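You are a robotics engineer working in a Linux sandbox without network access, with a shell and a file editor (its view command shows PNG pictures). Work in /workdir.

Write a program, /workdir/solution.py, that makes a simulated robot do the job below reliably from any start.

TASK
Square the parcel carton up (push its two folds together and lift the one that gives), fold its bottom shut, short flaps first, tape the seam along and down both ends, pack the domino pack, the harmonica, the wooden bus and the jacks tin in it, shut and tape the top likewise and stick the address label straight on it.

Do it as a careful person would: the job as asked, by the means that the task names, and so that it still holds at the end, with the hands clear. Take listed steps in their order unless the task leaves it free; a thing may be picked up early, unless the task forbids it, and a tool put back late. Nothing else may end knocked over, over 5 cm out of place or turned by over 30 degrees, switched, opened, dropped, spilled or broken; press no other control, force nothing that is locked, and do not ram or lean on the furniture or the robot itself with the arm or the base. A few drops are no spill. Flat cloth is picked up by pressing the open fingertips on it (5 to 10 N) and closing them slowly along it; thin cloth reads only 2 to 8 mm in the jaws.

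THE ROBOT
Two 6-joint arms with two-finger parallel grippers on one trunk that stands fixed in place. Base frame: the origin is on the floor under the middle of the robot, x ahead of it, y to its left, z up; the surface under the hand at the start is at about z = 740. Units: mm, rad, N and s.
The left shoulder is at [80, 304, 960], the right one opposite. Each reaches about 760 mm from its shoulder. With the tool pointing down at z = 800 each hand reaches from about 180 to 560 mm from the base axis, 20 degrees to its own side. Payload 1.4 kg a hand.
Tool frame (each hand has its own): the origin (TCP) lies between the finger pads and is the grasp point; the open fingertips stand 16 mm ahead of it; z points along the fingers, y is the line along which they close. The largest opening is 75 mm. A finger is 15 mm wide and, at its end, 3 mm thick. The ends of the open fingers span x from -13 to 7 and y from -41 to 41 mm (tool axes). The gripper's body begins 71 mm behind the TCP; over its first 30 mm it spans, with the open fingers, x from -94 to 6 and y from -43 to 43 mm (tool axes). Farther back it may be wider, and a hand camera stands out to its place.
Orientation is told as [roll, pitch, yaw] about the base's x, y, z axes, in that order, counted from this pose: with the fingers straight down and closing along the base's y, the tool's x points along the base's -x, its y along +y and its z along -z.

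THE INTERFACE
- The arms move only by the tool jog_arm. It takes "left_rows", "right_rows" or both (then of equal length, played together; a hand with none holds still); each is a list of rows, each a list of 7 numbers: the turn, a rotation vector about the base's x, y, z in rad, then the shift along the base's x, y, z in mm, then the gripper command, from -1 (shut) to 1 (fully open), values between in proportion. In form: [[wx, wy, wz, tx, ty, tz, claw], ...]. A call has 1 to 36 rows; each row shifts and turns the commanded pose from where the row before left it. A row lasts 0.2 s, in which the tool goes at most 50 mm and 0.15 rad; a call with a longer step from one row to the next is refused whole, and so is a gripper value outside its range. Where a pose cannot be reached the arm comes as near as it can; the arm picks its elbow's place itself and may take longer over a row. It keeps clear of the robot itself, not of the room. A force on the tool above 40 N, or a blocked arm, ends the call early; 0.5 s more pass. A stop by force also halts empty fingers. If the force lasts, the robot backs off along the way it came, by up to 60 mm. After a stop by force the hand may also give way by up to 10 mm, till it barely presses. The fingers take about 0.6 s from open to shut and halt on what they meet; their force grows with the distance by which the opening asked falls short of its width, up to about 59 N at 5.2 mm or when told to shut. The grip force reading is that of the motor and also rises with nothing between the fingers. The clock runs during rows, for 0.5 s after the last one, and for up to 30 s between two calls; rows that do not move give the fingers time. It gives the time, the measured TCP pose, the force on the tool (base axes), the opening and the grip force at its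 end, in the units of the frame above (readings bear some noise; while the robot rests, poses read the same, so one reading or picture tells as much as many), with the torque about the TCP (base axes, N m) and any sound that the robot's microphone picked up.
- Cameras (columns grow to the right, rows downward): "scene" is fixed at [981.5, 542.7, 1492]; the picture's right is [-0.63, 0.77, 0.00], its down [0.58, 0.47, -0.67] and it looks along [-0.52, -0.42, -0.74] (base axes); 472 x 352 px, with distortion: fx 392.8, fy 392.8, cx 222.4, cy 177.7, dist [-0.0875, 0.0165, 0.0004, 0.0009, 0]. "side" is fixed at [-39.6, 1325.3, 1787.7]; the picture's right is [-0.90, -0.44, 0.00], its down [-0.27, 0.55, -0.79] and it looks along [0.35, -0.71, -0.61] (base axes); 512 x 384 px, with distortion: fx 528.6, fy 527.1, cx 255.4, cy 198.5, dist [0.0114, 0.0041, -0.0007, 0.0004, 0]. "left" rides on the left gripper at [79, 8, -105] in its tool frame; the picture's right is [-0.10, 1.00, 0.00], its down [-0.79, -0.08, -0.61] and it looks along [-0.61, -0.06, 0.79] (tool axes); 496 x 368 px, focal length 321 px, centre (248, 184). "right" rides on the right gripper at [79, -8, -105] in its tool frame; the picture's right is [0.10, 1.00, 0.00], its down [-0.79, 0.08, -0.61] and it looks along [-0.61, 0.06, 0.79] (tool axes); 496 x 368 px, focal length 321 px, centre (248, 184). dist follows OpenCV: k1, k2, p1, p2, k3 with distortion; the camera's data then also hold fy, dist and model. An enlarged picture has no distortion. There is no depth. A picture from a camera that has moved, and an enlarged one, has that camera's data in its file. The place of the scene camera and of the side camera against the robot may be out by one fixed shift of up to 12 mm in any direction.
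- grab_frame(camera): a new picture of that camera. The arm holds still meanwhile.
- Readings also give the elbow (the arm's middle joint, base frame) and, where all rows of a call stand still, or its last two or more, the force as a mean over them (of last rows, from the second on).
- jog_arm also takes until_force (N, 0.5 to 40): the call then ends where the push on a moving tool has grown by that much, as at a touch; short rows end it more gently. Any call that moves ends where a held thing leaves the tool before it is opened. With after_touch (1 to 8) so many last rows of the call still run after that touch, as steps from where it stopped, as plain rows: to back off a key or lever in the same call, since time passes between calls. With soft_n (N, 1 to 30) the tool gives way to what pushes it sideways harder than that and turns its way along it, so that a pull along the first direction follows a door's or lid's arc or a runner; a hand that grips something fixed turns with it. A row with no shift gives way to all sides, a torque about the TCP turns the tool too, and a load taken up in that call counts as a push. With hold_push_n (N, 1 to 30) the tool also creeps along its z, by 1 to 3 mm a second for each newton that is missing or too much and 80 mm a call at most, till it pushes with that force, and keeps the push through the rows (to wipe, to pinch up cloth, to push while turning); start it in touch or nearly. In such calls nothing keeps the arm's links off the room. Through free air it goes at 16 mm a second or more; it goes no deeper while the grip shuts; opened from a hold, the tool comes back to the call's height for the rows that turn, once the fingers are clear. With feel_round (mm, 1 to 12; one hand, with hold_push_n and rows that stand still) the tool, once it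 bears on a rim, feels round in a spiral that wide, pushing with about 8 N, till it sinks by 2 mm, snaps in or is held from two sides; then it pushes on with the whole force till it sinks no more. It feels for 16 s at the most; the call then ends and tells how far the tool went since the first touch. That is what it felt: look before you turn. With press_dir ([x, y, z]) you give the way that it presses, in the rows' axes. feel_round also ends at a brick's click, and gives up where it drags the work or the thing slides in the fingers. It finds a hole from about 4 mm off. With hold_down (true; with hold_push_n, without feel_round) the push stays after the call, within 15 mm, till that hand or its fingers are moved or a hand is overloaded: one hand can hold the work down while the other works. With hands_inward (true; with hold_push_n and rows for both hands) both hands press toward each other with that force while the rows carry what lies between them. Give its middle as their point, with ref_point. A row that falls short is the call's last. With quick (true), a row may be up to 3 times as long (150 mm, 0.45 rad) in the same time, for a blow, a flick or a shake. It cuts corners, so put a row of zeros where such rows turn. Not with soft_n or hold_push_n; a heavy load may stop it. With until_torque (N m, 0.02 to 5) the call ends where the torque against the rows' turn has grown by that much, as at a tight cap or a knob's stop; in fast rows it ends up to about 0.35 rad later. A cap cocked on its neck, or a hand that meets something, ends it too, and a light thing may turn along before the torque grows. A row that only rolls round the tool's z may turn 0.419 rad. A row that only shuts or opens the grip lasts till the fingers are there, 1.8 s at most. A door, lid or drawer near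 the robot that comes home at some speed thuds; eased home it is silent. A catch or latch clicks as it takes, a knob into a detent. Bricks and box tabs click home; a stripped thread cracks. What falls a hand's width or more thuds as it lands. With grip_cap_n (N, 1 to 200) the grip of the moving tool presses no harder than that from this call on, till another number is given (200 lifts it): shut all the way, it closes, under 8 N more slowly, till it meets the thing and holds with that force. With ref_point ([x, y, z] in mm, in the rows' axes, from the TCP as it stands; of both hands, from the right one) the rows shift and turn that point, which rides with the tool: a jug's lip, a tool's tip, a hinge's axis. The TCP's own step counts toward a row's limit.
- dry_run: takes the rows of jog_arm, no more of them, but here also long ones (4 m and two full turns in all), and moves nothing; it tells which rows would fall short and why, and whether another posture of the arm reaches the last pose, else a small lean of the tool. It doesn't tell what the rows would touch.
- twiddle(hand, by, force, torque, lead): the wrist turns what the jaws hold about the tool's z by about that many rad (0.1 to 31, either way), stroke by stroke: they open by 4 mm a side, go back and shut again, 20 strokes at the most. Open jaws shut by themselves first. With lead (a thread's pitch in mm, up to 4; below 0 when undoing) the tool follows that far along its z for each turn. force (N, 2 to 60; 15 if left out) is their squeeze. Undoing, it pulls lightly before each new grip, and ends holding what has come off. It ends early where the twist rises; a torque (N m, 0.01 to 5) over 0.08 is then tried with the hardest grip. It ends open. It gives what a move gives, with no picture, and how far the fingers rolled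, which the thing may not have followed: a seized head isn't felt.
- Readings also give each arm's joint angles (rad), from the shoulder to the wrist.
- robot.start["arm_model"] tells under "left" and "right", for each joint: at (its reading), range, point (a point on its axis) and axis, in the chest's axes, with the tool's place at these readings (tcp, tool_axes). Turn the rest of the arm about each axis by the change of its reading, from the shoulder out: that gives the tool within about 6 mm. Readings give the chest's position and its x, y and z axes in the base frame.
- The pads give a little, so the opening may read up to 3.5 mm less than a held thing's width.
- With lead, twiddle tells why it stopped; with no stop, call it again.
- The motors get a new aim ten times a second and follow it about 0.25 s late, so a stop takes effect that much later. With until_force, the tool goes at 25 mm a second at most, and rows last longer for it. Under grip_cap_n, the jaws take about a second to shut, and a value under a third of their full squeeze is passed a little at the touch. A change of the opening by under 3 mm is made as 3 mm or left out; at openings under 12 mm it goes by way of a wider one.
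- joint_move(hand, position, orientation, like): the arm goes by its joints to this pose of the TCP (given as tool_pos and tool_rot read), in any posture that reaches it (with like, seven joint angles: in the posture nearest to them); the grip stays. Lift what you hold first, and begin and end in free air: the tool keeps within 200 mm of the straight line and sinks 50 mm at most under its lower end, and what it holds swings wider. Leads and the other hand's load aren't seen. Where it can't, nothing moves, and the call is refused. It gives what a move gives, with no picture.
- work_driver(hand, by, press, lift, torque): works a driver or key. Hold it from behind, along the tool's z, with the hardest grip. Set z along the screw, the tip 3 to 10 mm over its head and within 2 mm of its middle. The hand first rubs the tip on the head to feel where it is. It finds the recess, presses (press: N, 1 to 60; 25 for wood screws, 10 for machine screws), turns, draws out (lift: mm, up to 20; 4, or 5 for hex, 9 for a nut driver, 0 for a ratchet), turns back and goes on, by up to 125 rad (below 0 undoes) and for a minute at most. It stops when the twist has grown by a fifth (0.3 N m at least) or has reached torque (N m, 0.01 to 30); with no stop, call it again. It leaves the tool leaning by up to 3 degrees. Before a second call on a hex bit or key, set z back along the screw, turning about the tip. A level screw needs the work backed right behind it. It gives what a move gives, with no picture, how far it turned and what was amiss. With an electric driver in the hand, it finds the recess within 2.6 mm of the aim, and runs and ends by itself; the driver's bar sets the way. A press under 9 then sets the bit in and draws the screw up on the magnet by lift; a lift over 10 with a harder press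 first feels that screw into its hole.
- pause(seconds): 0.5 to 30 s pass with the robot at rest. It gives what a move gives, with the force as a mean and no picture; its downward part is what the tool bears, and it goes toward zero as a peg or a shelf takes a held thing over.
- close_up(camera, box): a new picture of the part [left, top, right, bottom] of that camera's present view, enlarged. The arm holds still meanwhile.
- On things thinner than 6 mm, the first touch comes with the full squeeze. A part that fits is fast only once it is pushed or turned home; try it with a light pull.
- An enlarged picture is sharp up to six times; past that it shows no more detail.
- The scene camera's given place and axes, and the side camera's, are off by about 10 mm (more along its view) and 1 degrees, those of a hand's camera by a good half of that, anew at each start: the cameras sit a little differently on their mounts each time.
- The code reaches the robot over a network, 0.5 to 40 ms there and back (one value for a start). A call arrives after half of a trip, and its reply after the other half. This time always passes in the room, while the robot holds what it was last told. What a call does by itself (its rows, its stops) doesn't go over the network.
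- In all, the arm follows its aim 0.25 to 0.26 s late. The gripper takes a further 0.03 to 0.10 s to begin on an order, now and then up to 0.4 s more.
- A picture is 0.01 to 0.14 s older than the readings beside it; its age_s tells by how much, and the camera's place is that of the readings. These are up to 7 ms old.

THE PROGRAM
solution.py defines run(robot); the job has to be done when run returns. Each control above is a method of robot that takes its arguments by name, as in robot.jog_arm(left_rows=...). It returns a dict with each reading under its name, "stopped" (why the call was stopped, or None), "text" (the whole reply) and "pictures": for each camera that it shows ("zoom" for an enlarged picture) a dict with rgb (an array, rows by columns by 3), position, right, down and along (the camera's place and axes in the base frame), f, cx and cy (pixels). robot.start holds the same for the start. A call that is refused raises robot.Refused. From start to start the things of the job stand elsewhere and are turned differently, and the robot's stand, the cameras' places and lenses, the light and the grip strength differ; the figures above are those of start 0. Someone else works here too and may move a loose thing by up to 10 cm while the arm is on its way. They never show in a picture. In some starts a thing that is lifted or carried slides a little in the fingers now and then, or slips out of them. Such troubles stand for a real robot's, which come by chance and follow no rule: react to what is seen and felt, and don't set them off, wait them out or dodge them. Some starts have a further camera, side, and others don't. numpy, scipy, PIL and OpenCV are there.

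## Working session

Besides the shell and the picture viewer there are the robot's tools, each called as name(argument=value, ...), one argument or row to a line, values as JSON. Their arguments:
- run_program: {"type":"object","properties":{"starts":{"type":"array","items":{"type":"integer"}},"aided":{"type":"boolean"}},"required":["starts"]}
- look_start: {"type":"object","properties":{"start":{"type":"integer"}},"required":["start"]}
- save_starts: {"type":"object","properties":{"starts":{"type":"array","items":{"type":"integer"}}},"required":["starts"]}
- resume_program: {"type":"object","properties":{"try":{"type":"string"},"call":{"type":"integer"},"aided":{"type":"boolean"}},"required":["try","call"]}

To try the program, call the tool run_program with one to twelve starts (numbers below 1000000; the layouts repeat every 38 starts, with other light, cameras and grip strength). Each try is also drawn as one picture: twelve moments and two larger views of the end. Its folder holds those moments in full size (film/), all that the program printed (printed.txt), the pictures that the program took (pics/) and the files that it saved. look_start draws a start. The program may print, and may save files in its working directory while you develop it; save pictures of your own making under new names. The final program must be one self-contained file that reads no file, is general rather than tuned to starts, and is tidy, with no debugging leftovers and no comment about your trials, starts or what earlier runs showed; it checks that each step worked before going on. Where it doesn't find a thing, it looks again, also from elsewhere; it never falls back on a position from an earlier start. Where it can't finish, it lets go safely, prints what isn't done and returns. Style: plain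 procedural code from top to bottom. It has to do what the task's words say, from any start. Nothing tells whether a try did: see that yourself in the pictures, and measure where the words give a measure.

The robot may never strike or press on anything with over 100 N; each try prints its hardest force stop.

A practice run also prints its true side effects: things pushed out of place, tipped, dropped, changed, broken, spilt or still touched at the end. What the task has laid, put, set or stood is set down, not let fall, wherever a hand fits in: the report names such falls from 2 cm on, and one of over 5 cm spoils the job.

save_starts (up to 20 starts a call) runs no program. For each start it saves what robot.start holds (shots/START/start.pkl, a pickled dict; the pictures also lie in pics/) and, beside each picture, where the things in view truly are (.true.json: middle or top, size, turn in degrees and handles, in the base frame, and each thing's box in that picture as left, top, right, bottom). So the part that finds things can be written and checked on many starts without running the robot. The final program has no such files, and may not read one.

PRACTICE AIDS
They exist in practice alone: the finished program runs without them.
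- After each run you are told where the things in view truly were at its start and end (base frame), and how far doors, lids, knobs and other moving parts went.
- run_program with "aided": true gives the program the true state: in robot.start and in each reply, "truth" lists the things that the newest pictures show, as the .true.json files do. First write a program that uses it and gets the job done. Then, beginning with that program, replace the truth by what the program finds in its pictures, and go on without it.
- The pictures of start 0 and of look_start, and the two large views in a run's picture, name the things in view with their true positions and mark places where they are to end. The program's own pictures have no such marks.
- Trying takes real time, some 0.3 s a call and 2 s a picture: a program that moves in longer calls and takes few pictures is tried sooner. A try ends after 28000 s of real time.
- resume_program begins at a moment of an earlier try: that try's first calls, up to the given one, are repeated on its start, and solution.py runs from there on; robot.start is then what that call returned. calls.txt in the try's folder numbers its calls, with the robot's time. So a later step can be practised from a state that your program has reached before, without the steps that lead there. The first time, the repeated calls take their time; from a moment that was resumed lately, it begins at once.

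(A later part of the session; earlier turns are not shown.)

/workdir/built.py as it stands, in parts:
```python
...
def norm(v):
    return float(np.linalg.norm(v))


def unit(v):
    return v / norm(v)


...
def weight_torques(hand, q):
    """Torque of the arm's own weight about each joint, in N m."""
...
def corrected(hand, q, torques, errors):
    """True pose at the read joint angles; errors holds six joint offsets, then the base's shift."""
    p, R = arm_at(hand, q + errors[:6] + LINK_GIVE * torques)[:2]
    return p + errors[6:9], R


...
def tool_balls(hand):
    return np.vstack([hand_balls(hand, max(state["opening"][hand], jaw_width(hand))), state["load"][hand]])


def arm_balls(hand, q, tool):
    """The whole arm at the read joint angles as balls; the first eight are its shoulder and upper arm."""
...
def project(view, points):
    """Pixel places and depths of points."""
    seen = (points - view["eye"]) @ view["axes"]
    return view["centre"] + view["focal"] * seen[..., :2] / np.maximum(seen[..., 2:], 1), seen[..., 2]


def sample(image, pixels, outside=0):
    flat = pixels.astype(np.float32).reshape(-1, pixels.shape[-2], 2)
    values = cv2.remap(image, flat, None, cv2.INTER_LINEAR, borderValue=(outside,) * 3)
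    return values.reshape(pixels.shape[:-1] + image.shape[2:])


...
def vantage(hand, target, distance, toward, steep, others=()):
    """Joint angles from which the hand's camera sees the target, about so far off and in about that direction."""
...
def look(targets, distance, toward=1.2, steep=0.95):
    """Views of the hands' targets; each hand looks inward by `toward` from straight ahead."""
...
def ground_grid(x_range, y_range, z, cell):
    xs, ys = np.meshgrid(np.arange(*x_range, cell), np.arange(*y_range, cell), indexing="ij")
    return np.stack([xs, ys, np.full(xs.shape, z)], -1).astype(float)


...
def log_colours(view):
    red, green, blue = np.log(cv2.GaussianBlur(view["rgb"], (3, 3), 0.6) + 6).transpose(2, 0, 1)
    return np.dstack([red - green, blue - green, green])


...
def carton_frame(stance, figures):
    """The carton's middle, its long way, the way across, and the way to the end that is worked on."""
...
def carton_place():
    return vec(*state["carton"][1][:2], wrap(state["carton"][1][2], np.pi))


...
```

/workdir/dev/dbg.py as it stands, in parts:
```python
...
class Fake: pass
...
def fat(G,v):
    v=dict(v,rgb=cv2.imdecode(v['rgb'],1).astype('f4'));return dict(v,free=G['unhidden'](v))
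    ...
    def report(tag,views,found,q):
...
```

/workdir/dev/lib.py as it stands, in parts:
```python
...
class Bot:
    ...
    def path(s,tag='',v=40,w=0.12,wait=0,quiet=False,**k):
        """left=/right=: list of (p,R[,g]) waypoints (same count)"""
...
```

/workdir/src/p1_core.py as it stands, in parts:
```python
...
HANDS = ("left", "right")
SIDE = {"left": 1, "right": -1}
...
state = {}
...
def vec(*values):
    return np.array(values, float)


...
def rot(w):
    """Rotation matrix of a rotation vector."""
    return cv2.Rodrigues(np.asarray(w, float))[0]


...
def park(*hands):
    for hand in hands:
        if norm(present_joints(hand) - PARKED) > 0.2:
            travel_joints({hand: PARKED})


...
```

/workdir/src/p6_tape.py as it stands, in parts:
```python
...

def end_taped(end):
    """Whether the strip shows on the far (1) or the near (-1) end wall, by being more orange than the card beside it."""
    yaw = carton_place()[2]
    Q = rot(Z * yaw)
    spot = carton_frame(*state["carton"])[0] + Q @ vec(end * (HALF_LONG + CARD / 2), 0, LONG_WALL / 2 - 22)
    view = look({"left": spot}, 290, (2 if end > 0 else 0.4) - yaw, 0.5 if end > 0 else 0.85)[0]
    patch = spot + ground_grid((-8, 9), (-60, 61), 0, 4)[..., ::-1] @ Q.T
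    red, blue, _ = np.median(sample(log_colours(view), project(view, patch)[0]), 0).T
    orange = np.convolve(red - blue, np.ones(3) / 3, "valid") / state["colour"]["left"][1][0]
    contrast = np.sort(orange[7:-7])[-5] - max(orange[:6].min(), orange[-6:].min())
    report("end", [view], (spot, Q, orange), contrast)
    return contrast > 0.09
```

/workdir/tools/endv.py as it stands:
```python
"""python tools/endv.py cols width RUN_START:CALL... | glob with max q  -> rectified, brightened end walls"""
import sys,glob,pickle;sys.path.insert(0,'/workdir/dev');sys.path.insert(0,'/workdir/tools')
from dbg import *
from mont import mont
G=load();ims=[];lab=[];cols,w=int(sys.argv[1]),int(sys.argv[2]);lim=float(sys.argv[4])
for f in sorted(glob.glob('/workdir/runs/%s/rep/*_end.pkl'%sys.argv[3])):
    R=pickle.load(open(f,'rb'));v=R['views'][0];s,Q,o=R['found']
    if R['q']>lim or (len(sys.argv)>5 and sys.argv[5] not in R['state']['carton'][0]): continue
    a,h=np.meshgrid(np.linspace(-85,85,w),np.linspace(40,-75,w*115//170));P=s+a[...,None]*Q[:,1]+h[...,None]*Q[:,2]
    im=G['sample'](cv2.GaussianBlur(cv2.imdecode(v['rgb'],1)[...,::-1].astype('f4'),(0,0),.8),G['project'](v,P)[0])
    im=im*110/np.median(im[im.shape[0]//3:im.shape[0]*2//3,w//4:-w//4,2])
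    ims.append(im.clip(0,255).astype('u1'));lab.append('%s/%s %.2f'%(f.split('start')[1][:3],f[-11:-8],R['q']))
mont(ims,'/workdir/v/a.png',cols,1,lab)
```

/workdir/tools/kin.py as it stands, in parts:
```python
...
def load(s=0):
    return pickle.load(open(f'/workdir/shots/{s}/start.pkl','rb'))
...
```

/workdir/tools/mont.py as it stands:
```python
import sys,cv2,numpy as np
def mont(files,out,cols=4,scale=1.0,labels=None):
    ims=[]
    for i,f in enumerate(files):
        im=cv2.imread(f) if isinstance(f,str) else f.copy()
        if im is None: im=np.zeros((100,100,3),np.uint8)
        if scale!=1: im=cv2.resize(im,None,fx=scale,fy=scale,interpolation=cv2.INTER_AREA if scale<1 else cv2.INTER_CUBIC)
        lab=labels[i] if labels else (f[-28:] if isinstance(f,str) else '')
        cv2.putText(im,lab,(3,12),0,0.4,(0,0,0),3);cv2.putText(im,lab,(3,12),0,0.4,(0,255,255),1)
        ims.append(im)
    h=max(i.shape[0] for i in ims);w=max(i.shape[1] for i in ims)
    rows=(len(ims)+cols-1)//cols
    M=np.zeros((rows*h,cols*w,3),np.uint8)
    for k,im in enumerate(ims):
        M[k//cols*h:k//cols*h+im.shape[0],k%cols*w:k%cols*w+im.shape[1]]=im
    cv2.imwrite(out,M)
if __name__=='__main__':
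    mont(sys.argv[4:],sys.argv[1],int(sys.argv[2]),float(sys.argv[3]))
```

View /workdir/v/b.png

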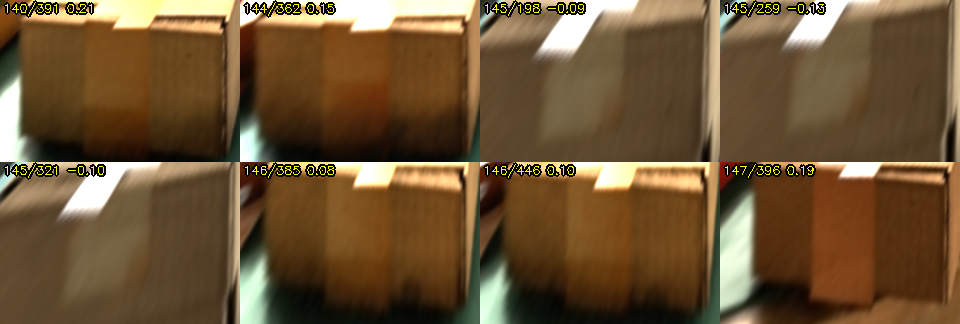

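View /workdir/v/a.png

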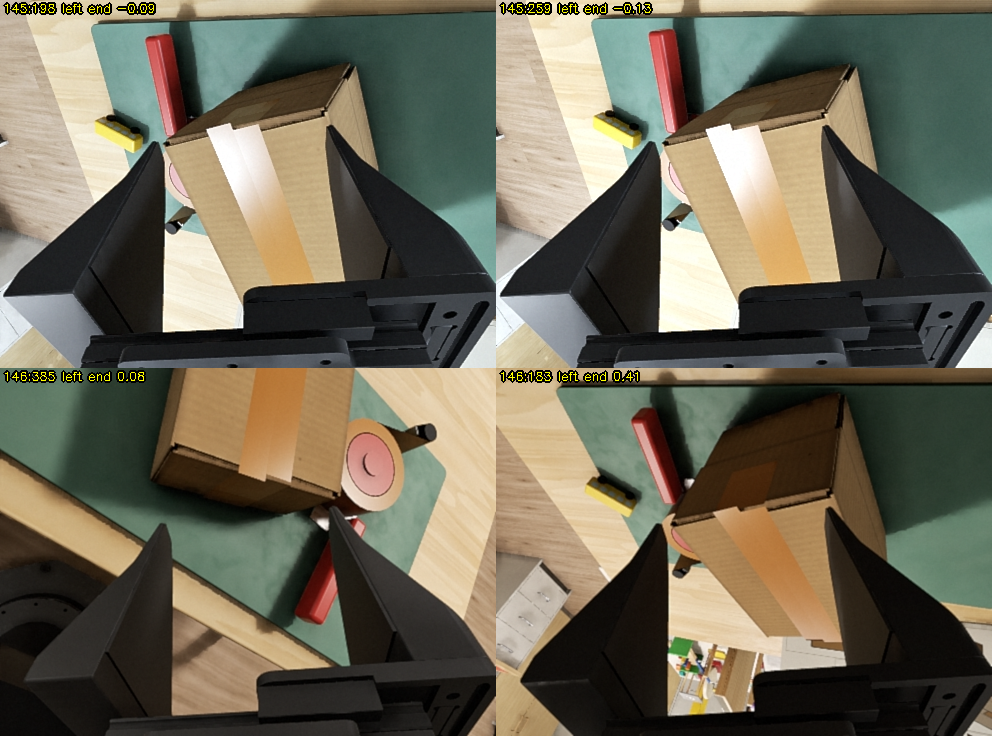

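```bash
cd /workdir; cat src/p2_camera.py; cat src/p9_run.py
```

```text
# ---------------------------------------------------------------- pictures

def place_camera(view, errors):
    """The view with its camera's true place and axes; errors[9:] is the shift and turn of its mount."""
    p, R = corrected(view["hand"], view["joints"], view["torques"], errors)
    offset, turned = view["mount"]
    return dict(view, tool=(p, R), eye=p + R @ (offset + errors[9:12]), axes=R @ rot(errors[12:15]) @ turned)


def project(view, points):
    """Pixel places and depths of points."""
    seen = (points - view["eye"]) @ view["axes"]
    return view["centre"] + view["focal"] * seen[..., :2] / np.maximum(seen[..., 2:], 1), seen[..., 2]


def sample(image, pixels, outside=0):
    flat = pixels.astype(np.float32).reshape(-1, pixels.shape[-2], 2)
    values = cv2.remap(image, flat, None, cv2.INTER_LINEAR, borderValue=(outside,) * 3)
    return values.reshape(pixels.shape[:-1] + image.shape[2:])


def rays_through(view, pixels):
    ones = np.ones(pixels.shape[:-1] + (1,))
    return np.concatenate([(pixels - view["centre"]) / view["focal"], ones], -1) @ view["axes"].T


def unhidden(view):
    """1 where the picture shows the room, 0 where the robot is in the way."""
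    p, R = view["tool"]
    own = view["own"][view["own"][:, 2] > -100]
    balls = np.vstack([np.column_stack([p + own[:, :3] @ R.T, own[:, 3] + 3]), view["other"] + vec(0, 0, 0, 14)])
    height, width = view["rgb"].shape[:2]
    rays = rays_through(view, np.dstack(np.meshgrid(np.arange(1.5, width, 4), np.arange(1.5, height, 4))))
    rays /= np.linalg.norm(rays, axis=2, keepdims=True)
    offsets = balls[:, :3] - view["eye"]
    free = (rays @ offsets.T < np.sqrt(np.abs((offsets ** 2).sum(1) - balls[:, 3] ** 2))).all(2)
    return cv2.resize(cv2.morphologyEx(free.astype(np.float32), cv2.MORPH_OPEN, np.ones((5, 5))), (width, height))


def make_view(hand, picture):
    p, R = read_pose(hand)
    q, other = joints_for(hand, p, R)[0], OTHER[hand]
    turned = axes(picture["right"], picture["down"], picture["along"])
    view = dict(hand=hand, joints=q, torques=weight_torques(hand, q), rgb=picture["rgb"].astype(np.float32),
                focal=picture["f"], centre=vec(picture["cx"], picture["cy"]) - 0.5,
                mount=(R.T @ (picture["position"] - p), R.T @ turned), own=hand_balls(hand, jaw_width(hand)),
                other=arm_balls(other, present_joints(other), hand_balls(other, jaw_width(other))))
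    view = place_camera(view, state["errors"][hand])
    return dict(view, free=unhidden(view))


def snapshot(hand):
    return make_view(hand, command("grab_frame", camera=hand)["pictures"][hand])


def vantage(hand, target, distance, toward, steep, others=()):
    """Joint angles from which the hand's camera sees the target, about so far off and in about that direction."""
    offset, turned = state["mount"][hand]
    sight = unit(turned @ vec(0, -0.2, 1))
    across = unit(Y - sight * sight[1])
    in_tool, here, options = axes(sight, across, cross(sight, across)), present_joints(hand), []
    for aside in np.arange(-1.6, 1.61, 0.4):
        for slope in np.clip(steep + vec(-0.4, -0.2, 0, 0.2), 0.3, 1.5):
            facing = rot(Z * (toward + aside)) @ rot(Y * slope)
            for roll in np.arange(-2, 2.1, 0.5):
                R = facing @ rot(X * roll) @ in_tool.T
                for scale in (0.8, 1, 1.2):
                    q, margin = motor_joints(hand, (target - facing[:, 0] * distance * scale - R @ offset, R))
                    cost = (aside * np.cos(slope)) ** 2 + 2 * (slope - steep) ** 2 + 3 * (scale - 1) ** 2
                    if margin > 0.12:
                        options.append((cost + 0.02 * norm(q - here) ** 2, *q))
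    boxes, tool = obstacles(), tool_balls(hand)
    for option in sorted(options):
        q = vec(*option[1:])
        if clearance(hand, q, tool, boxes) > 25 and all(balls_gap(arm_balls(hand, q, tool), other) > 70 for other in others):
            return q
    raise RuntimeError(f"the {hand} camera cannot be aimed at {target.round()}")


def look(targets, distance, toward=1.2, steep=0.95):
    """Views of the hands' targets; each hand looks inward by `toward` from straight ahead."""
    goals, taken = {}, [arm_balls(hand, present_joints(hand), tool_balls(hand)) for hand in HANDS if hand not in targets]
    for hand, target in targets.items():
        state["opening"][hand] = state["opening"][hand] if state["holding"][hand] else FULL_OPENING
        goals[hand] = vantage(hand, target, distance, -SIDE[hand] * toward, steep, taken)
        taken.append(arm_balls(hand, goals[hand], tool_balls(hand)))
    travel_joints(goals)
    return [snapshot(hand) for hand in targets]


def ground_grid(x_range, y_range, z, cell):
    xs, ys = np.meshgrid(np.arange(*x_range, cell), np.arange(*y_range, cell), indexing="ij")
    return np.stack([xs, ys, np.full(xs.shape, z)], -1).astype(float)


def evidence(views, images, points):
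    """Sum over the views of their images at the points, and how many views see each point."""
    total, count = 0, 0
    for view, image in zip(views, images):
        pixels, depth = project(view, points)
        seen = sample(view["free"], pixels) * (depth > 30)
        total, count = total + seen * sample(image, pixels), count + seen
    return total, count


def first_hits(view, pixels, boxes):
    """For each pixel the number of the stacked box that it shows, -1 for none."""
    middles, Rs, halves = boxes
    start, way = (view["eye"] - middles)[:, None] @ Rs, rays_through(view, pixels)[None] @ Rs + 1e-12
    one, two = (-halves[:, None] - start) / way, (halves[:, None] - start) / way
    enter, leave = np.minimum(one, two).max(2), np.maximum(one, two).min(2)
    enter = np.where((enter < leave) & (enter > 0), enter, np.inf)
    return np.where(np.isinf(enter.min(0)), -1, enter.argmin(0))


def edge_marks(solid, spacing):
    """Marks along all edges of a solid: box number, place in that box's half sizes, and the edge's axis."""
    marks = []
    for number, (_, _, half) in enumerate(solid):
        for axis in range(3):
            count = int(2 * half[axis] / spacing + 0.4)
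            for along in (np.arange(count) + 0.5) / max(count, 1) * 2 - 1:
                marks += [(number, *np.roll([along, a, b], axis), axis) for a in (-1, 1) for b in (-1, 1)]
    marks = np.array(marks)
    return marks[:, 0].astype(int), marks[:, 1:4], marks[:, 4].astype(int)


def mark_points(boxes, numbers, places):
    middles, Rs, halves = boxes
    return middles[numbers] + (Rs[numbers] @ (places * halves[numbers])[..., None])[..., 0]


def outline(view, solid, others, marks):
    """The marks on a solid's outline: box numbers, places, pixels, outward normals and the box of `others` behind."""
    numbers, places, axis = marks
    boxes = stack(solid + others)
    points = mark_points(boxes, numbers, places)
    pixels, depth = project(view, points)
    along = project(view, points + boxes[1][numbers, :, axis])[0] - pixels
    normals = along[:, ::-1] * vec(1, -1) / (np.linalg.norm(along, axis=1)[:, None] + 1e-9)
    keep = (depth > 30) & (sample(view["free"], pixels) > 0.9)
    numbers, places, pixels, normals = numbers[keep], places[keep], pixels[keep], normals[keep]
    one, two = (first_hits(view, pixels + s * 0.3 * normals, boxes) for s in (-1, 1))
    swap = two == numbers
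    inner, outer = np.where(swap, two, one), np.where(swap, one, two)
    keep = (inner == numbers) & ((outer < 0) | (outer >= len(solid)))
    normals = np.where(swap[:, None], -normals, normals)
    return [part[keep] for part in (numbers, places, pixels, normals, np.maximum(outer - len(solid), -1))]


def find_edges(view, signal, pixels, normals, reach):
    """Along each normal, where the signal drops from above to below zero: the pixel, and whether there is one."""
    if not len(pixels):
        return pixels, np.zeros(0, bool)
    steps = np.arange(-reach - 4, reach + 4.1, 0.5)
    line = pixels[:, None] + steps[None, :, None] * normals[:, None]
    sideways = (normals[:, ::-1] * vec(1, -1))[:, None]
    profile = sum(sample(signal, line + k * sideways) for k in (-1.5, 0, 1.5)) / 3
    sums, at, rows = np.cumsum(profile, 1), np.arange(8, len(steps) - 8), np.arange(len(pixels))
    contrast = np.minimum(sums[:, at - 1] - sums[:, at - 7], sums[:, at] - sums[:, at + 6]) / 6
    drop = profile[:, at - 2] - profile[:, at + 2]
    free = sample(view["free"], line)
    usable = (contrast > 0.1) & (free[:, at - 6] > 0.9) & (free[:, at + 6] > 0.9)
    worth = np.where(usable, drop * (1 - 0.4 * np.abs(steps[at]) / reach), 0)
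    best = np.clip(worth.argmax(1), 1, len(at) - 2)
    before, peak, after = (drop[rows, best + k] for k in (-1, 0, 1))
    fine = np.clip(0.25 * (before - after) / np.minimum(before - 2 * peak + after, -1e-6), -0.5, 0.5)
    return pixels + (steps[at][best] + fine)[:, None] * normals, worth[rows, best] > 0.2


def warmth(view):
    """About 1 on card and -1 on the green board."""
    red, green = view["rgb"][..., 0], view["rgb"][..., 1]
    return 8 * (red - green) / (red + green + 20)


# ---------------------------------------------------------------- the job

def begin(robot):
    state.update(robot=robot, reading=robot.start, heard=[], aim={}, mount={}, colour={}, items={},
                 opening={hand: FULL_OPENING for hand in HANDS}, errors={hand: np.zeros(15) for hand in HANDS},
                 load={hand: np.zeros((0, 4)) for hand in HANDS}, holding=dict.fromkeys(HANDS),
                 solids={"table": [(vec(500, 0, 800), np.eye(3), vec(400, 800, 70)),
                                   (vec(700, 0, 900), np.eye(3), vec(110, 500, 200))]})
    state["gun shift"] = 0
    resync(*HANDS)


def furnish(flat, gun, label):
    """Note what stands on the table; all beyond the board's far edge and its left end is kept clear of."""
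    x, y, _ = state["board"]
    state["solids"] = {"table": [(vec(x + 200, y, 640), np.eye(3), vec(410, 900, 100)), *board_solid(*state["board"])],
                       "beyond": [(vec(x + 356, y, 857), rot(Y * 0.38), vec(60, 300, 190)),
                                  (vec(x, y + 660, 760), np.eye(3), vec(200, 140, 25))]}
    note_flat(flat)
    note_gun(gun)
    note_label(label)


def survey():
    """Calibrate on the board, and find the flat carton, the tape gun and the label."""
    views = [snapshot(hand) for hand in HANDS]
    for q in SURVEY:
        travel_joints({hand: vec(*q) for hand in HANDS})
        views += [snapshot(hand) for hand in HANDS]
    views, board, flat, misfits = calibrate(views)
    report("survey", views, (board, flat), np.median(misfits))
    require(len(misfits) > 300 and np.median(misfits) < 1.5, "the board and the flat carton cannot be made out")
    views = [dict(view, free=unhidden(view)) for view in views]
    learn_colours(views, flat_solid(*flat), board_solid(*board))
    state.update(board=board, solids={})
    furnish(flat, see_gun([view for view in views if view["hand"] == "right"])[0],
            see_label([view for view in views if view["hand"] == "left"])[0])


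def clear_board():
    """Find the things that are to be packed, and move those that lie where the carton is handled."""
    for hand in HANDS:
        find_items(hand, [name for name in PACKING if PACKING[name][0] == hand])
    for name in PACKING:
        balls = as_balls(state["solids"][name], (np.zeros(3), np.eye(3)))
        if (np.abs(balls[:, 1] - state["board"][1]) - balls[:, 3]).min() < 195:
            take_item(name)
            set_aside(name)


def place_flat():
    x, y, _ = state["board"]
    for _ in range(3):
        flat = see_flat()
        if room_to_raise(flat) > 7:
            return
        slide_flat(max((vec(max(x, 450) + ahead, y + aside, yaw) for ahead in (0, 15) for aside in (-10, 0, 10, 20)
                        for yaw in (-0.2, -0.1, 0)), key=room_to_raise))


def raise_tube():
    if state["carton"][1][3] < 0.25:
        place_flat()
    if state["carton"][1][3] < 1.05:
        lift_fold()
        require(see_carton(shear=0.15)[3] > 1.05, "the fold has not stayed up")


def stand_tube():
    if state["carton"][0] == "lying":
        stand_up()
        see_carton(shear=0.1)
    require(state["carton"][0] == "on flaps", "the carton has not stood up")


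def square_tube():
    true_up(np.radians(132), np.radians(91))
    require(abs(see_carton(shear=0.08)[3] - SQUARE) < 0.11, "the carton is not square")


def shut_short_flaps():
    if abs(wrap(state["carton"][1][2] - SQUARE, np.pi)) > 0.15 or norm(carton_place()[:2] - work_place(SQUARE)[:2]) > 35:
        turn_carton(work_place(SQUARE))
        see_carton()
        require(abs(wrap(state["carton"][1][2] - SQUARE, np.pi)) < 0.15, "the carton has not turned")
    fold_short_flaps(148)
    require(see_carton(short=0.2)[4:6].min() > 0.4, "a short flap still stands up")
    expect_carton(shear=SQUARE, short=SQUARE)
    state["seen"] = state["carton"]


def place_for_taping(bring_carton=turn_carton):
    in_hand = taping_grip()
    goal = aim = taping_place(in_hand)
    for _ in range(3):
        bring_carton(aim)
        see_carton()
        report("taping room", [], goal * vec(1, 1, 100), room_to_tape(carton_place(), in_hand, 6))
        if room_to_tape(carton_place(), in_hand, 6) > 0:
            return
        aim = aim + np.clip(goal - carton_place(), vec(-10, -10, -0.06), vec(10, 10, 0.06)) / 2
    require(room_to_tape(carton_place(), in_hand) > -5, "the ends of the seam are out of reach")


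def shut_long_flaps():
    for hand in HANDS[::-1]:
        fold_long_flap(hand)
        require(see_carton(long=0.2)[4 + hinges("long")[hand][2]] > 0.6, "a long flap has not folded")


def tape():
    if room_to_tape(carton_place(), taping_grip()) < 2:
        place_for_taping(slide_carton)
    in_one_piece = tape_seam()
    see_carton(long=0.15)
    require(seam_taped() and in_one_piece, "the seam is not taped from end to end")
    expect_carton(long=SQUARE)
    require(end_taped(1) and end_taped(-1), "the tape does not run down both ends")


def turn_up():
    if state["carton"][0] == "on flaps":
        turn_over()
    see_carton(long=0.1)
    if carton_gapes() != (state["carton"][0] == "on bottom"):        # both ways up it has the same outline
        stance, fold = ("on bottom", 0) if carton_gapes() else ("on flaps", SQUARE)
        expect_carton(stance, short=fold, long=fold)
        state["seen"] = state["carton"]
    require(state["carton"][0] == "on bottom", "the carton has not turned over")


def seek_lost(name):
    """Find a thing that has slipped; what fell over the carton and is not on the table lies in the carton."""
    place = state["items"][name][:2]
    if not succeeds(f"find the {name} on the table", lambda: find_items(PACKING[name][0], [name], [place])):
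        require(norm(place - carton_place()[:2]) < 130, f"the {name} is lost")
        print(f"The {name} has fallen into the carton.")
        del state["items"][name], state["solids"][name]


def pack(name):
    if state.pop("lost", None) == name:
        seek_lost(name)
    if name not in state["items"]:
        return
    if reach_to_pack(carton_place()) < 0.15:
        turn_carton(packing_place())
        see_carton()
    if take_item(name)[2]:
        set_aside(name)
        take_item(name)
    put_in(name)
    see_carton()


def label():
    if "label laid" not in state:
        take_label()
        lay_label()
    press_label(*see_laid_label())
    skew = np.degrees(see_laid_label()[1] - lid_spot()[1])
    print(f"The label lies {abs(skew):.0f} degrees off the seam's line.")


STEPS = (("look the table over", survey), ("clear the board", clear_board),
         ("raise the fold", raise_tube), ("stand the carton up", stand_tube), ("square the carton", square_tube),
         ("fold the bottom's short flaps", shut_short_flaps), ("turn the carton for taping", place_for_taping),
         ("fold the bottom's long flaps", shut_long_flaps), ("tape the bottom", tape), ("turn the carton over", turn_up),
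         *((f"pack the {name}", lambda name=name: pack(name)) for name in PACKING),
         ("fold the top's short flaps", shut_short_flaps), ("turn the carton for taping again", place_for_taping),
         ("fold the top's long flaps", shut_long_flaps), ("tape the top", tape), ("stick the label on", label),
         ("put the tape gun back in its place", restore_gun), ("take the hands away", lambda: park(*HANDS)))


def note_loss(hand):
    """Note about where a thing has fallen that is no longer in the fingers."""
    name, place = state["holding"][hand], tip_place(hand)[:2]
    let_go(hand)
    print(f"The {name} has slipped from the fingers.")
    state["slips"] += 1
    if name == "gun":
        note_gun(vec(*place, state["gun"][2]))
    else:
        note_item(name, vec(*place, 0))
        state["lost"] = name


def draw_back(hand):
    """Let go of the carton and take the hand out of the work."""
    pose = tool_pose(hand)
    if state["holding"][hand] not in (None, "label"):
        grip([hand], 0, 8)
        if jaw_width(hand) < 10:
            note_loss(hand)
    if not state["holding"][hand]:
        grip([hand], max(jaw_width(hand), 30))
    rise = 55 + 70 * (state["holding"][hand] == "gun" and pose[0][2] > BOARD_TOP + 150)
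    first = backed_off(pose, 40) if state["carton"][0] == "lying" else raised(pose, rise)
    move({hand: [within_reach(hand, first), within_reach(hand, raised(backed_off(pose, 40), rise + 15))]}, 20)
    resync(hand)


def put_down(hand):
    name = state["holding"][hand]
    if name in PACKING:
        set_aside(name)
    elif name:
        put_gun_back() if name == "gun" else put_label_back()
    park(hand)


def succeeds(what, action):
    try:
        action()
    except (RuntimeError, ValueError, state["robot"].Refused) as trouble:
        print(f"Could not {what}: {trouble}")
        return False
    return True


def achieved(what, step):
    """Try a step three times, slips not counted; after each mishap the hands are freed and the carton is measured anew."""
    state["slips"] = 0
    for tries in range(1, 10):
        if succeeds(what, step):
            return True
        if "carton" in state:
            doubt_carton()
        for remedy, hands in ((draw_back, HANDS[::-1]), (put_down, HANDS)):
            for hand in hands:
                succeeds(f"free the {hand} hand", lambda: remedy(hand))
        if "carton" in state and "label laid" not in state:
            succeeds("find the carton", lambda: see_carton(0.1, 0.1, 0.2))
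        if tries - state["slips"] >= 3:
            break
    return False


def run(robot):
    begin(robot)
    for number, (what, step) in enumerate(STEPS):
        if not achieved(what, step):
            print("Not done:", ", ".join(what for what, _ in STEPS[number:]))
            return
    print("The parcel is packed, taped and labelled.")
```

```bash
cd /workdir; ls runs/*/rep/*_end.pkl | cut -d/ -f2 | cut -d_ -f1 | uniq -c; cat > tools/band.py <<'E'
import sys,glob,pickle;sys.path.insert(0,'/workdir/dev');sys.path.insert(0,'/workdir/tools')
from dbg import *
G=load()
for f in sorted(glob.glob('/workdir/runs/*/rep/*_end.pkl')):
    R=pickle.load(open(f,'rb'));G['state'].update(R['state']);v=fat(G,R['views'][0]);s,Q,o=R['found']
    patch=s+G['ground_grid']((-8,9),(-60,61),0,4)[...,::-1]@Q.T
    c=np.median(G['sample'](G['log_colours'](v),G['project'](v,patch)[0]),0)
    n=Q[:,0]*np.sign(Q[:,0]@(v['eye']-s));inc=np.degrees(np.arcsin(n@G['unit'](v['eye']-s)))
    # band: both edges step the same way
    best=np.zeros(3);bn=0
    k=np.array([c[i:i+3].mean(0) for i in range(len(c)-2)])
    for a in range(0,len(k)):
        for wd in (12,13,14):
            if a+wd+5>=len(k): continue
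            l=k[a+5]-k[a];r=k[a+wd]-k[a+wd+5]
            m=np.sign(l)*np.minimum(abs(l),abs(r))*(l*r>0)
            if np.linalg.norm(m)>bn: best,bn=m,np.linalg.norm(m)
    print(f.split('/')[3],f[-11:-8],'q%.2f inc %2.0f band %.2f'%(R['q'],inc,bn),best.round(2))
E
grep -n "def log_colours" -A8 src/*.py; OMP_NUM_THREADS=1 timeout 500 python3 tools/band.py | sort -k3.2,3 -n | awk '{print}' > v/band.txt; sort -k7 -n v/band.txt | head -40; wc -l v/band.txt
```

```text
     42 103
      2 106
      2 107
      2 109
      2 110
     52 112
src/p4_things.py:35:def log_colours(view):
src/p4_things.py-36-    red, green, blue = np.log(cv2.GaussianBlur(view["rgb"], (3, 3), 0.6) + 6).transpose(2, 0, 1)
src/p4_things.py-37-    return np.dstack([red - green, blue - green, green])
src/p4_things.py-38-
src/p4_things.py-39-
src/p4_things.py-40-def learn_colours(views, flat, board):
src/p4_things.py-41-    """Each camera's colour of card, and how strongly it tells the board from that."""
src/p4_things.py-42-    for hand in HANDS:
src/p4_things.py-43-        on_card, on_board = [], []
103_start126 186 q-0.01 inc 28 band 0.02 [-0. -0.  0.]
103_start127 409 q0.01 inc 28 band 0.03 [ 0. -0.  0.]
103_start125 300 q0.01 inc 27 band 0.04 [ 0. -0. -0.]
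103_start132 183 q0.05 inc 28 band 0.08 [-0.   0.1  0.1]
103_start124 382 q0.13 inc 28 band 0.11 [ 0.1 -0.1  0.1]
112_start146 385 q0.08 inc 20 band 0.12 [-0.   0.   0.1]
112_start144 362 q0.15 inc 27 band 0.13 [ 0.1 -0.1  0.1]
112_start146 446 q0.10 inc 20 band 0.13 [-0.   0.   0.1]
103_start133 384 q0.22 inc 28 band 0.16 [ 0.1 -0.1  0. ]
112_start139 372 q0.26 inc 27 band 0.16 [ 0.1 -0.1  0. ]
112_start140 391 q0.21 inc 27 band 0.16 [ 0.1 -0.1  0. ]
112_start143 397 q0.27 inc 21 band 0.16 [ 0.1 -0.1  0. ]
103_start133 188 q0.31 inc 21 band 0.17 [ 0.1 -0.1  0. ]
112_start136 365 q0.26 inc 28 band 0.17 [ 0.1 -0.1  0. ]
103_start124 183 q0.32 inc 21 band 0.19 [ 0.1 -0.2  0.1]
112_start142 364 q0.30 inc 27 band 0.19 [ 0.1 -0.2  0. ]
112_start147 177 q0.30 inc 28 band 0.19 [ 0.1 -0.1  0.1]
112_start147 396 q0.19 inc 27 band 0.19 [0.1 0.  0.2]
103_start135 396 q0.24 inc 27 band 0.20 [ 0.1 -0.2  0. ]
103_start132 379 q0.41 inc 21 band 0.22 [ 0.2 -0.2 -0. ]
103_start133 382 q0.39 inc 21 band 0.22 [ 0.1 -0.2  0. ]
103_start134 380 q0.35 inc 21 band 0.22 [ 0.1 -0.2  0. ]
112_start140 195 q0.35 inc 21 band 0.22 [ 0.1 -0.2  0. ]
103_start126 184 q0.35 inc 21 band 0.23 [ 0.1 -0.2  0.1]
103_start128 416 q0.29 inc 27 band 0.23 [ 0.1 -0.2 -0. ]
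112_start138 399 q0.36 inc 27 band 0.23 [ 0.1 -0.2  0. ]
103_start133 190 q0.33 inc 28 band 0.24 [ 0.1 -0.2  0.1]
112_start140 389 q0.44 inc 21 band 0.24 [ 0.1 -0.2  0. ]
103_start124 185 q0.37 inc 28 band 0.25 [ 0.1 -0.2  0.1]
103_start130 171 q0.42 inc 27 band 0.25 [ 0.2 -0.2  0. ]
110_start131 236 q0.39 inc 28 band 0.25 [ 0.2 -0.2  0. ]
112_start136 169 q0.40 inc 21 band 0.25 [ 0.1 -0.2  0. ]
112_start140 198 q0.37 inc 27 band 0.25 [ 0.1 -0.2  0.1]
103_start124 379 q0.45 inc 22 band 0.26 [ 0.1 -0.2  0. ]
103_start130 168 q0.40 inc 21 band 0.26 [ 0.1 -0.2  0. ]
103_start132 381 q0.39 inc 28 band 0.26 [ 0.1 -0.2 -0. ]
109_start132 197 q0.44 inc 21 band 0.26 [ 0.1 -0.2  0. ]
112_start136 171 q0.38 inc 27 band 0.26 [ 0.2 -0.2  0. ]
112_start138 204 q0.37 inc 27 band 0.26 [ 0.1 -0.2  0.1]
112_start142 172 q0.42 inc 21 band 0.26 [ 0.1 -0.2  0. ]
102 v/band.txt
```

```bash
cd /workdir; grep start145 v/band.txt; python3 tools/endv.py 4 240 '103_*' 0.25
```

```text
112_start145 196 q0.45 inc 21 band 0.28 [ 0.1 -0.3  0. ]
112_start145 198 q-0.09 inc 10 band 0.30 [-0.1  0.1  0.3]
112_start145 257 q0.43 inc 21 band 0.26 [ 0.1 -0.2  0. ]
112_start145 259 q-0.13 inc 10 band 0.28 [-0.1  0.   0.3]
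112_start145 319 q0.41 inc 21 band 0.26 [ 0.1 -0.2  0. ]
112_start145 321 q-0.10 inc 10 band 0.26 [-0.   0.   0.3]
```

View /workdir/v/a.png

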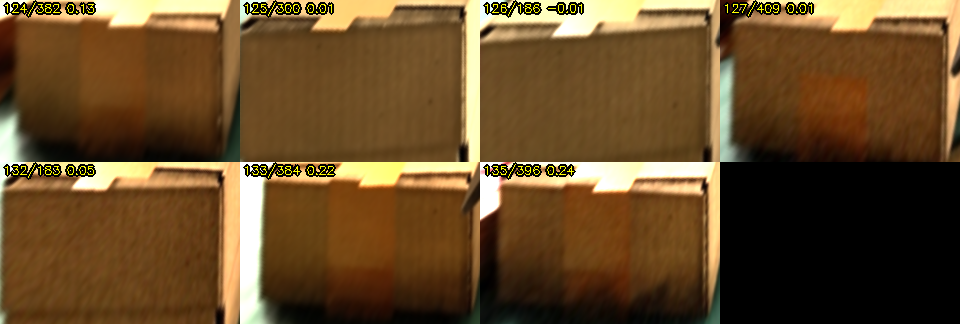

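```bash
cd /workdir; cat dev/dbg.py | head -120; grep -n "def present_joints" -B1 -A8 src/p1_core.py; grep -n "def park" -A12 src/*.py
```

```text
"""dev run: steps with checkpoints, reports against the truth"""
import os,sys,traceback
from drv import *
import lib
class Fake: pass
def true_carton(T):
    b=Fake();b.s={'truth':list(T.values())}
    c,R,th=lib.cfit(b,(),quiet=True);return c,R,th,b.now
def overlay(G,v,solids,col=(0,255,255)):
    im=np.ascontiguousarray(v['rgb'][...,::-1].clip(0,255).astype('u1'))
    for s in solids:
        for m,R,h in s:
            P=m+(G['CORNERS']*h)@R.T;px,d=G['project'](v,P)
            if d.min()<15: continue
            for a in range(8):
                for k in(1,2,4):
                    if not a&k: cv2.line(im,tuple((px[a]*8).astype(int)),tuple((px[a+k]*8).astype(int)),col,1,cv2.LINE_AA,3)
    return im
def slim(v): return dict({k:x for k,x in v.items() if k not in('tints','warmth','free')},rgb=cv2.imencode('.png',v['rgb'].astype('u1'))[1])
def fat(G,v):
    v=dict(v,rgb=cv2.imdecode(v['rgb'],1).astype('f4'));return dict(v,free=G['unhidden'](v))
def main(robot,stop=None,patch=None):
    G=load();S=G['state'];D=dict(n=0,T={},all={},k=0,t=time.time(),c=time.process_time());L=open('log.txt','w');os.makedirs('ck',exist_ok=True);os.makedirs('rep',exist_ok=True)
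    def log(*a): print(*a,file=L,flush=True)
    def command(name,**kw):
        r=getattr(robot,name)(**kw);D['n']+=1
        if 'left_tool_pos' in r: S['reading']=r
        if name=='jog_arm':
            D['T']={};h=[l for l in r['text'].split('\n') if 'heard' in l or 'out of reach' in l]
            log('  [%d] %s'%(D['n'],''.join(k[0] for k in kw if 'rows' in k)),*['%s %s F%s w%.1f'%(k[0],G['tip_place'](k).round(),np.round(r[k+'_force']),r[k+'_grip_width']) for k in G['HANDS'] if k+'_rows' in kw],r['stopped'] or '',*[x[:150] for x in h])
        else:
            D['T'].update({t['name']:t for t in r.get('truth') or []});D['all'].update(D['T'])
        return r
    def report(tag,views,found,q):
        D['k']+=1;T=D['T'];o=''
        if tag=='carton': D['st'],found=found
        pickle.dump(dict(tag=tag,st=D.get('st'),views=[slim(v) for v in views],found=found,q=q,T=T,all=D['all'],state={k:v for k,v in S.items() if k not in('robot','reading','views')}),open('rep/%03d_%s.pkl'%(D['n'],tag.replace(' ','_')),'wb'))
        try: o=compare(G,tag,found,T,D['all'])
        except Exception as e: o='no truth '+repr(e)[:40] if T else str(np.round(found,2))
        log('[%d] %s q%.2f %s'%(D['n'],tag,q,o))
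        if tag=='seam' and G.get('ENDS'): zoom(robot,G,G['carton_frame'](*S['carton'])[0]+G['Z']*20,D['n'],170)
        if tag=='roller' and G.get('HOOK'): h=G.pop('HOOK');h(G,sys._getframe(2).f_locals,lambda at,half=130:zoom(robot,G,found[0]+found[1]*at,D['n'],half))
        if tag=='roller' and G.get('ZOOM'): zoom(robot,G,found[0]+found[1]*G['ZOOM'],D['n'])
    def say(*a):
        t=' '.join(map(str,a));tb=sys.exc_info()[2];print('[%d]'%D['n'],t[:130])
        log('!! [%d]'%D['n'],t[:400],*(['%s:%d'%(f.name,f.lineno) for f in traceback.extract_tb(tb)[1:]] if tb else []))
    G.update(print=say,command=command,report=report,log=log,D=D);first=0
    if robot.start['time_s']>1:
        key=lambda r:np.r_[r['left_tool_pos'],r['right_tool_pos'],r['time_s']*.02,r['left_grip_width'],r['right_grip_width']]
        best=min((np.abs(pickle.load(open(f,'rb'))-key(robot.start)).sum(),-os.path.getmtime(f),f) for f in glob.glob('/workdir/runs/*/ck/*.key'))
        st,first,d=pickle.load(open(best[2][:-3]+'pkl','rb'));S.update({"gun shift":0});S.update(st,robot=robot,reading=robot.start,heard=[]);D.update(n=d['n'],all=d['all']);log('resumed',best[2],'%.1f'%best[0])
        names=[s[0] for s in G['STEPS']];first=names.index(first)
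    else: G['begin'](robot)
    if patch: patch(G)
    for name,step in G['STEPS'][first:]:
        r=S['reading'];f='ck/%03d'%D['n']
        pickle.dump(({k:v for k,v in S.items() if k not in('robot','reading','views')},name,D),open(f+'.pkl','wb'))
        pickle.dump(np.r_[r['left_tool_pos'],r['right_tool_pos'],r['time_s']*.02,r['left_grip_width'],r['right_grip_width']],open(f+'.key','wb'))
        log('=== [%d] %s  t=%.0f real=%.0f cpu=%.0f'%(D['n'],name,r['time_s'],time.time()-D['t'],time.process_time()-D['c']))
        if stop and stop in name: print('stopped before',name);break
        try:
            if not G['achieved'](name,step): print('FAILED',name);break
        except Exception as e:
            log(traceback.format_exc()[-900:]);print('CRASH',name,repr(e)[:150]);break
    else: log('=== [%d] end t=%.0f real=%.0f cpu=%.0f'%(D['n'],S['reading']['time_s'],time.time()-D['t'],time.process_time()-D['c']))
def zoom(robot,G,p,n,half=130):
    for cam in('scene','side'):
        try:
            if cam not in G.setdefault('CAMS',{}): G['CAMS'][cam]=robot.grab_frame(camera=cam)['pictures'][cam]
            c=G['CAMS'][cam];d=p-np.array(c['position']);z=d@c['along'];u=c['cx']+c['f']*(d@c['right'])/z;v=c['cy']+c['f']*(d@c['down'])/z;h=c['f']*half/z
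            r=robot.close_up(camera=cam,box=[int(u-h),int(v-h*.75),int(u+h),int(v+h*.75)]);cv2.imwrite('z_%s_%03d.png'%(cam,n),r['pictures']['zoom']['rgb'][...,::-1])
        except robot.Refused: pass
def compare(G,tag,found,T,ALL):
    S=G['state'];deg=np.degrees;wrap=G['wrap']
    if tag in('seam','hanging label'): return str(np.round(np.array(found)*(100 if tag=='seam' else [1,1,57.3,100,100])))
    if tag=='end': return ' '.join('%d'%v for v in (found[2][::2]-found[2][0])*100)
    if tag=='taping room': return str(found)
    if tag=='survey': return 'board %s flat %s'%(found[0],found[1])
    g=gauge(G,ALL,S['board']);P=lambda c:g(dict(centre=c,yaw=0))[0];dy=g(dict(centre=[0,0,0],yaw=0))[1]
    if tag=='flat':
        c,y=g(T['parcel carton']);y+=np.pi/2;c=c-G['rot'](G['Z']*y)@G['Y']*75
        return 'at %s %.1f err %s %.1f'%(found[:2],deg(found[2]),found[:2]-c[:2],deg(found[2]-y))
    if tag=='carton':
        c,R,th,now=true_carton(T);c=P(c);st=G['D']['st'];m=G['carton_frame'](st,found)[0];y=np.arctan2(R[1,0],R[0,0])+dy
        end='top' if st=='on bottom' else 'bottom'
        Qc=G['rot'](G['Z']*wrap(y,np.pi));ins=[(n[:3],((P(t['centre'])-c)@Qc).round().astype(int).tolist(),int(wrap(t['yaw']-deg(y),180)),t['tilt']) for n,t in T.items() if (n in G['ITEMS'] or n=='address label') and np.linalg.norm((P(t['centre'])-c)[:2])<120]
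        return (str(ins).replace(' ','')+' ' if ins else '')+'%s %s %.1f sh %.1f fl %s | err %s %.1f wz %.2f TRUE sh %.1f fl %s'%(st,found[:2],deg(found[2]),deg(found[3]),deg(found[4:]).round(),m-c,deg(wrap(found[2]-y,np.pi)),R[2,2],deg(th or 0),[round(now.get(n+' '+end+' flap',-99)) for n in('left','right','back','front')])
    name={'gun':'red tape gun','label':'address label'}.get(tag,tag)
    if name in T:
        c,y=g(T[name]);return 'at %s %.1f err %s %.1f tilt %d'%(found[:2],deg(found[2]),found[:2]-c[:2],deg(wrap(found[2]-y-(tag=='label')*np.pi/2,np.pi)),T[name]['tilt'])
    if tag=='held gun':
        t=T['red tape gun'];p,R=G['tool_pose']('right');m,Q=S['in hand'];c=P(t['centre']);h=P(t['handles'][0])
        return '%s err centre %s handle %s tilt %.1f'%(found[:3],p+R@m-c,p+R@(m+Q@lib.A(-93.5,-17.3,0))-h,deg(np.arccos((R@Q)[2,2]))-t['tilt'])
    if tag.startswith('held '):
        t=T[tag[5:]];m,Q,_=found[0];return 'err %s tilt %.0f/%d'%(m-P(t['centre']),deg(np.arccos(min(1,Q[2,2]))),t['tilt'])
    if tag=='roller':
        top,near=found;p,R=G['tool_pose']('right');m,Q=S['in hand'];d=p+R@(m+Q@G['ROLLER'])-top;Rg=R@Q
        return 'along %.1f side %.1f up %.1f psi %.2f roll %.2f yaw %.2f'%(d@near,d@np.cross(G['Z'],near),d[2],np.arctan2(-Rg[:,0]@near,-Rg[2,0]),Rg[2,2],Rg[:,2]@near)
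    return str(np.round(found,2))
288-
289:def present_joints(hand):
290-    return joints_for(hand, *read_pose(hand))[0]
291-
292-
293-def balls_gap(a, b):
294-    squares = (a[:, :3] ** 2).sum(1)[:, None] + (b[:, :3] ** 2).sum(1) - 2 * a[:, :3] @ b[:, :3].T
295-    return float((np.sqrt(np.maximum(squares, 0)) - a[:, 3:] - b[:, 3]).min())
296-
297-
src/p1_core.py:477:def park(*hands):
src/p1_core.py-478-    for hand in hands:
src/p1_core.py-479-        if norm(present_joints(hand) - PARKED) > 0.2:
src/p1_core.py-480-            travel_joints({hand: PARKED})
src/p1_core.py-481-
src/p1_core.py-482-
src/p1_core.py-483-def settle(goals, speed=20):
src/p1_core.py-484-    """Move to true poses in free air, then make up for what the soft joints have left."""
src/p1_core.py-485-    for _ in range(2):
src/p1_core.py-486-        move({hand: [pose] for hand, pose in goals.items()}, speed)
src/p1_core.py-487-        resync(*goals)
src/p1_core.py-488-
src/p1_core.py-489-
```

```bash
cd /workdir; cat > tools/vant.py <<'E'
import sys,glob,pickle;sys.path.insert(0,'/workdir/dev');sys.path.insert(0,'/workdir/tools')
from dbg import *
G=load();globals().update({k:G[k] for k in('vec','rot','Z','unit','vantage','PARKED','arm_balls','tool_balls','corrected','weight_torques')})
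for f in sorted(glob.glob('/workdir/runs/112_*/rep/*_end.pkl')):
    R=pickle.load(open(f,'rb'));G['state'].update(R['state']);v=R['views'][0];s,Q,o=R['found']
    c=G['carton_place']();end=np.sign((s[:2]-c[:2])@Q[:2,0])
    if end>0: continue
    G['present_joints']=lambda h:PARKED
    out=[]
    for hand,tw,st,ds in (('left',0.4,0.85,290),('left',0.8,0.7,290),('right',0.4,0.85,290),('right',0.8,0.7,290),('right',0.6,0.7,240)):
        try:
            q=vantage(hand,s,ds,c[2]-G['SIDE'][hand]*tw,st,[arm_balls(G['OTHER'][hand],PARKED,tool_balls(G['OTHER'][hand]))])
            p,T=corrected(hand,q,weight_torques(hand,q),G['state']['errors'][hand]);eye=p+T@G['state']['mount'][hand][0]
            out.append('%3.0f'%np.degrees(np.arcsin(-Q[:,0]@unit(eye-s))))
        except RuntimeError: out.append('  -')
    print(f.split('/')[3],f[-11:-8],c.round(2),*out,flush=True)
E
OMP_NUM_THREADS=1 timeout 550 python3 tools/vant.py
```

```text
Traceback (most recent call last):
  File "/workdir/tools/vant.py", line 12, in <module>
    q=vantage(hand,s,ds,c[2]-G['SIDE'][hand]*tw,st,[arm_balls(G['OTHER'][hand],PARKED,tool_balls(G['OTHER'][hand]))])
                                                                                      ~~~~~~~~~~^^^^^^^^^^^^^^^^^^
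  File "/workdir/src/p1_core.py", line 271, in tool_balls
    return np.vstack([hand_balls(hand, max(state["opening"][hand], jaw_width(hand))), state["load"][hand]])
                                                                   ~~~~~~~~~^^^^^^
  File "/workdir/src/p1_core.py", line 394, in jaw_width
    return state["reading"][hand + "_grip_width"]
           ~~~~~^^^^^^^^^^^
KeyError: 'reading'
```

```bash
cd /workdir; sed -i "s/G\['present_joints'\]=lambda h:PARKED/G['present_joints']=lambda h:PARKED;G['jaw_width']=lambda h:75/" tools/vant.py; OMP_NUM_THREADS=1 timeout 550 python3 tools/vant.py
```

```text
112_start136 171 [392.9 -64.9   0.3]  37  32  37  32  39
112_start136 365 [ 457.4 -101.4    0.3]  37  32  37  32  39
112_start137 189 [415.  -78.8   0.3]  37  32  37  32  39
112_start137 378 [ 458.5 -100.     0.4]  37  32  37  32  39
112_start138 204 [ 412.2 -102.2    0.2]  37  32  37  32  39
112_start138 399 [ 459.8 -109.     0.3]  37  32  37  32  39
112_start139 176 [406.2 -77.9   0.3]  37  32  37  32  39
112_start139 372 [458.8 -91.3   0.3]  37  32  37  32  39
112_start140 198 [427.6 -81.2   0.3]  37  32  37  32  39
112_start140 391 [462.2 -89.3   0.4]  37  32  37  32  39
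112_start141 176 [ 405.6 -100.2    0.3]  37  32  37  32  39
112_start141 402 [ 448.4 -110.4    0.3]  37  32  37  32  39
112_start142 174 [396.  -66.6   0.3]  37  32  37  32  39
112_start142 364 [ 463.8 -104.3    0.3]  37  32  37  32  39
112_start143 185 [422.7 -98.9   0.2]  37  32  37  32  39
112_start143 399 [ 461.8 -103.9    0.3]  37  32  37  32  39
112_start144 169 [403.7 -76.5   0.2]  37  32  37  32  39
112_start144 362 [467.2 -97.5   0.3]  37  32  37  32  39
112_start145 198 [402.3 -36.9   0.3]  37  32  37  32  39
112_start145 259 [403.1 -39.4   0.3]  37  32  37  32  39
112_start145 321 [404.9 -39.5   0.3]  37  32  37  32  39
112_start146 183 [406.9 -26.9   0.4]  37  32  37  32  39
112_start146 385 [459.  -41.6   0.3]  37  32  37  32  39
112_start146 446 [460.8 -42.4   0.4]  37  32  37  32  39
112_start147 177 [426.6 -95.    0.2]  37  32  37  32  39
112_start147 396 [ 450.5 -101.     0.2]  37  32  37  32  39
```

```bash
cd /workdir; head -20 src/p1_core.py; cat > /tmp/e.py <<'E'
import sys;sys.path.insert(0,'/workdir/tools')
s=open('/workdir/src/p6_tape.py').read()
i=s.index('def end_taped(end):')
s=s[:i]+'''def end_taped(end):
    """Whether the strip shows on the far (1) or the near (-1) end wall, as a band of its width that differs from the card."""
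    yaw = carton_place()[2]
    Q = rot(Z * yaw)
    spot = carton_frame(*state["carton"])[0] + Q @ vec(end * (HALF_LONG + CARD / 2), 0, LONG_WALL / 2 - 22)
    patch = spot + ground_grid((-8, 9), (-60, 61), 0, 4)[..., ::-1] @ Q.T
    for hand in HANDS:
        park(*HANDS)
        view = look({hand: spot}, 290, (2 if end > 0 else 0.4) - SIDE[hand] * yaw, 0.5 if end > 0 else 0.85)[0]
        colours = np.median(sample(log_colours(view), project(view, patch)[0]), 0)
        colours = colours[:-2] + colours[1:-1] + colours[2:]
        steps = (colours[5:] - colours[:-5]) / 3
        onto, off = steps[:-13], -steps[13:]
        contrast = np.linalg.norm(np.minimum(np.abs(onto), np.abs(off)) * (onto * off > 0), axis=1).max()
        report("end", [view], (spot, Q, colours[:, 0] / 3 - colours[:, 1] / 3), contrast)
        if contrast > 0.095:
            return True
    return False
'''
open('/workdir/src/p6_tape.py','w').write(s)
E
python3 /tmp/e.py; cat solution.py; sed -i 's/for wd in (12,13,14)/for wd in (13,)/' tools/band.py;  OMP_NUM_THREADS=1 timeout 500 python3 tools/band.py | sort -k7 -n | head -14
```

```text
"""Square up a flat parcel carton, tape its bottom, pack it, tape its top and label it.

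Units are mm, rad and N. A pose is (position, rotation matrix) of a tool. The program first
calibrates both arms and their cameras on the packing board; from then on all poses are true ones
in the frame of that calibration, and only move() and tool_pose() deal with the robot's own figures.
A solid is a list of boxes, each (middle, axes, half sizes).
A step that cannot go on raises RuntimeError.
"""
import re

import cv2
import numpy as np

X, Y, Z = np.eye(3)
HANDS = ("left", "right")
SIDE = {"left": 1, "right": -1}
OTHER = {"left": "right", "right": "left"}

state = {}

import sys;sys.path.insert(0,'/workdir/dev'); import dbg, warnings
warnings.simplefilter('ignore')
def run(robot): dbg.main(robot)
103_start126 186 q-0.01 inc 28 band 0.02 [-0. -0.  0.]
103_start127 409 q0.01 inc 28 band 0.03 [ 0. -0.  0.]
103_start125 300 q0.01 inc 27 band 0.04 [ 0. -0. -0.]
103_start132 183 q0.05 inc 28 band 0.07 [-0.   0.1  0.1]
112_start144 362 q0.15 inc 27 band 0.10 [ 0.1 -0.1  0.1]
112_start146 385 q0.08 inc 20 band 0.10 [-0.   0.   0.1]
112_start146 446 q0.10 inc 20 band 0.10 [-0.   0.   0.1]
103_start124 382 q0.13 inc 28 band 0.11 [ 0.1 -0.1  0.1]
103_start133 384 q0.22 inc 28 band 0.15 [ 0.1 -0.1  0. ]
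112_start140 391 q0.21 inc 27 band 0.15 [ 0.1 -0.1  0. ]
103_start133 188 q0.31 inc 21 band 0.16 [ 0.1 -0.1  0. ]
112_start139 372 q0.26 inc 27 band 0.16 [ 0.1 -0.1  0. ]
112_start143 397 q0.27 inc 21 band 0.16 [ 0.1 -0.1  0. ]
112_start136 365 q0.26 inc 28 band 0.17 [ 0.1 -0.1  0. ]
```

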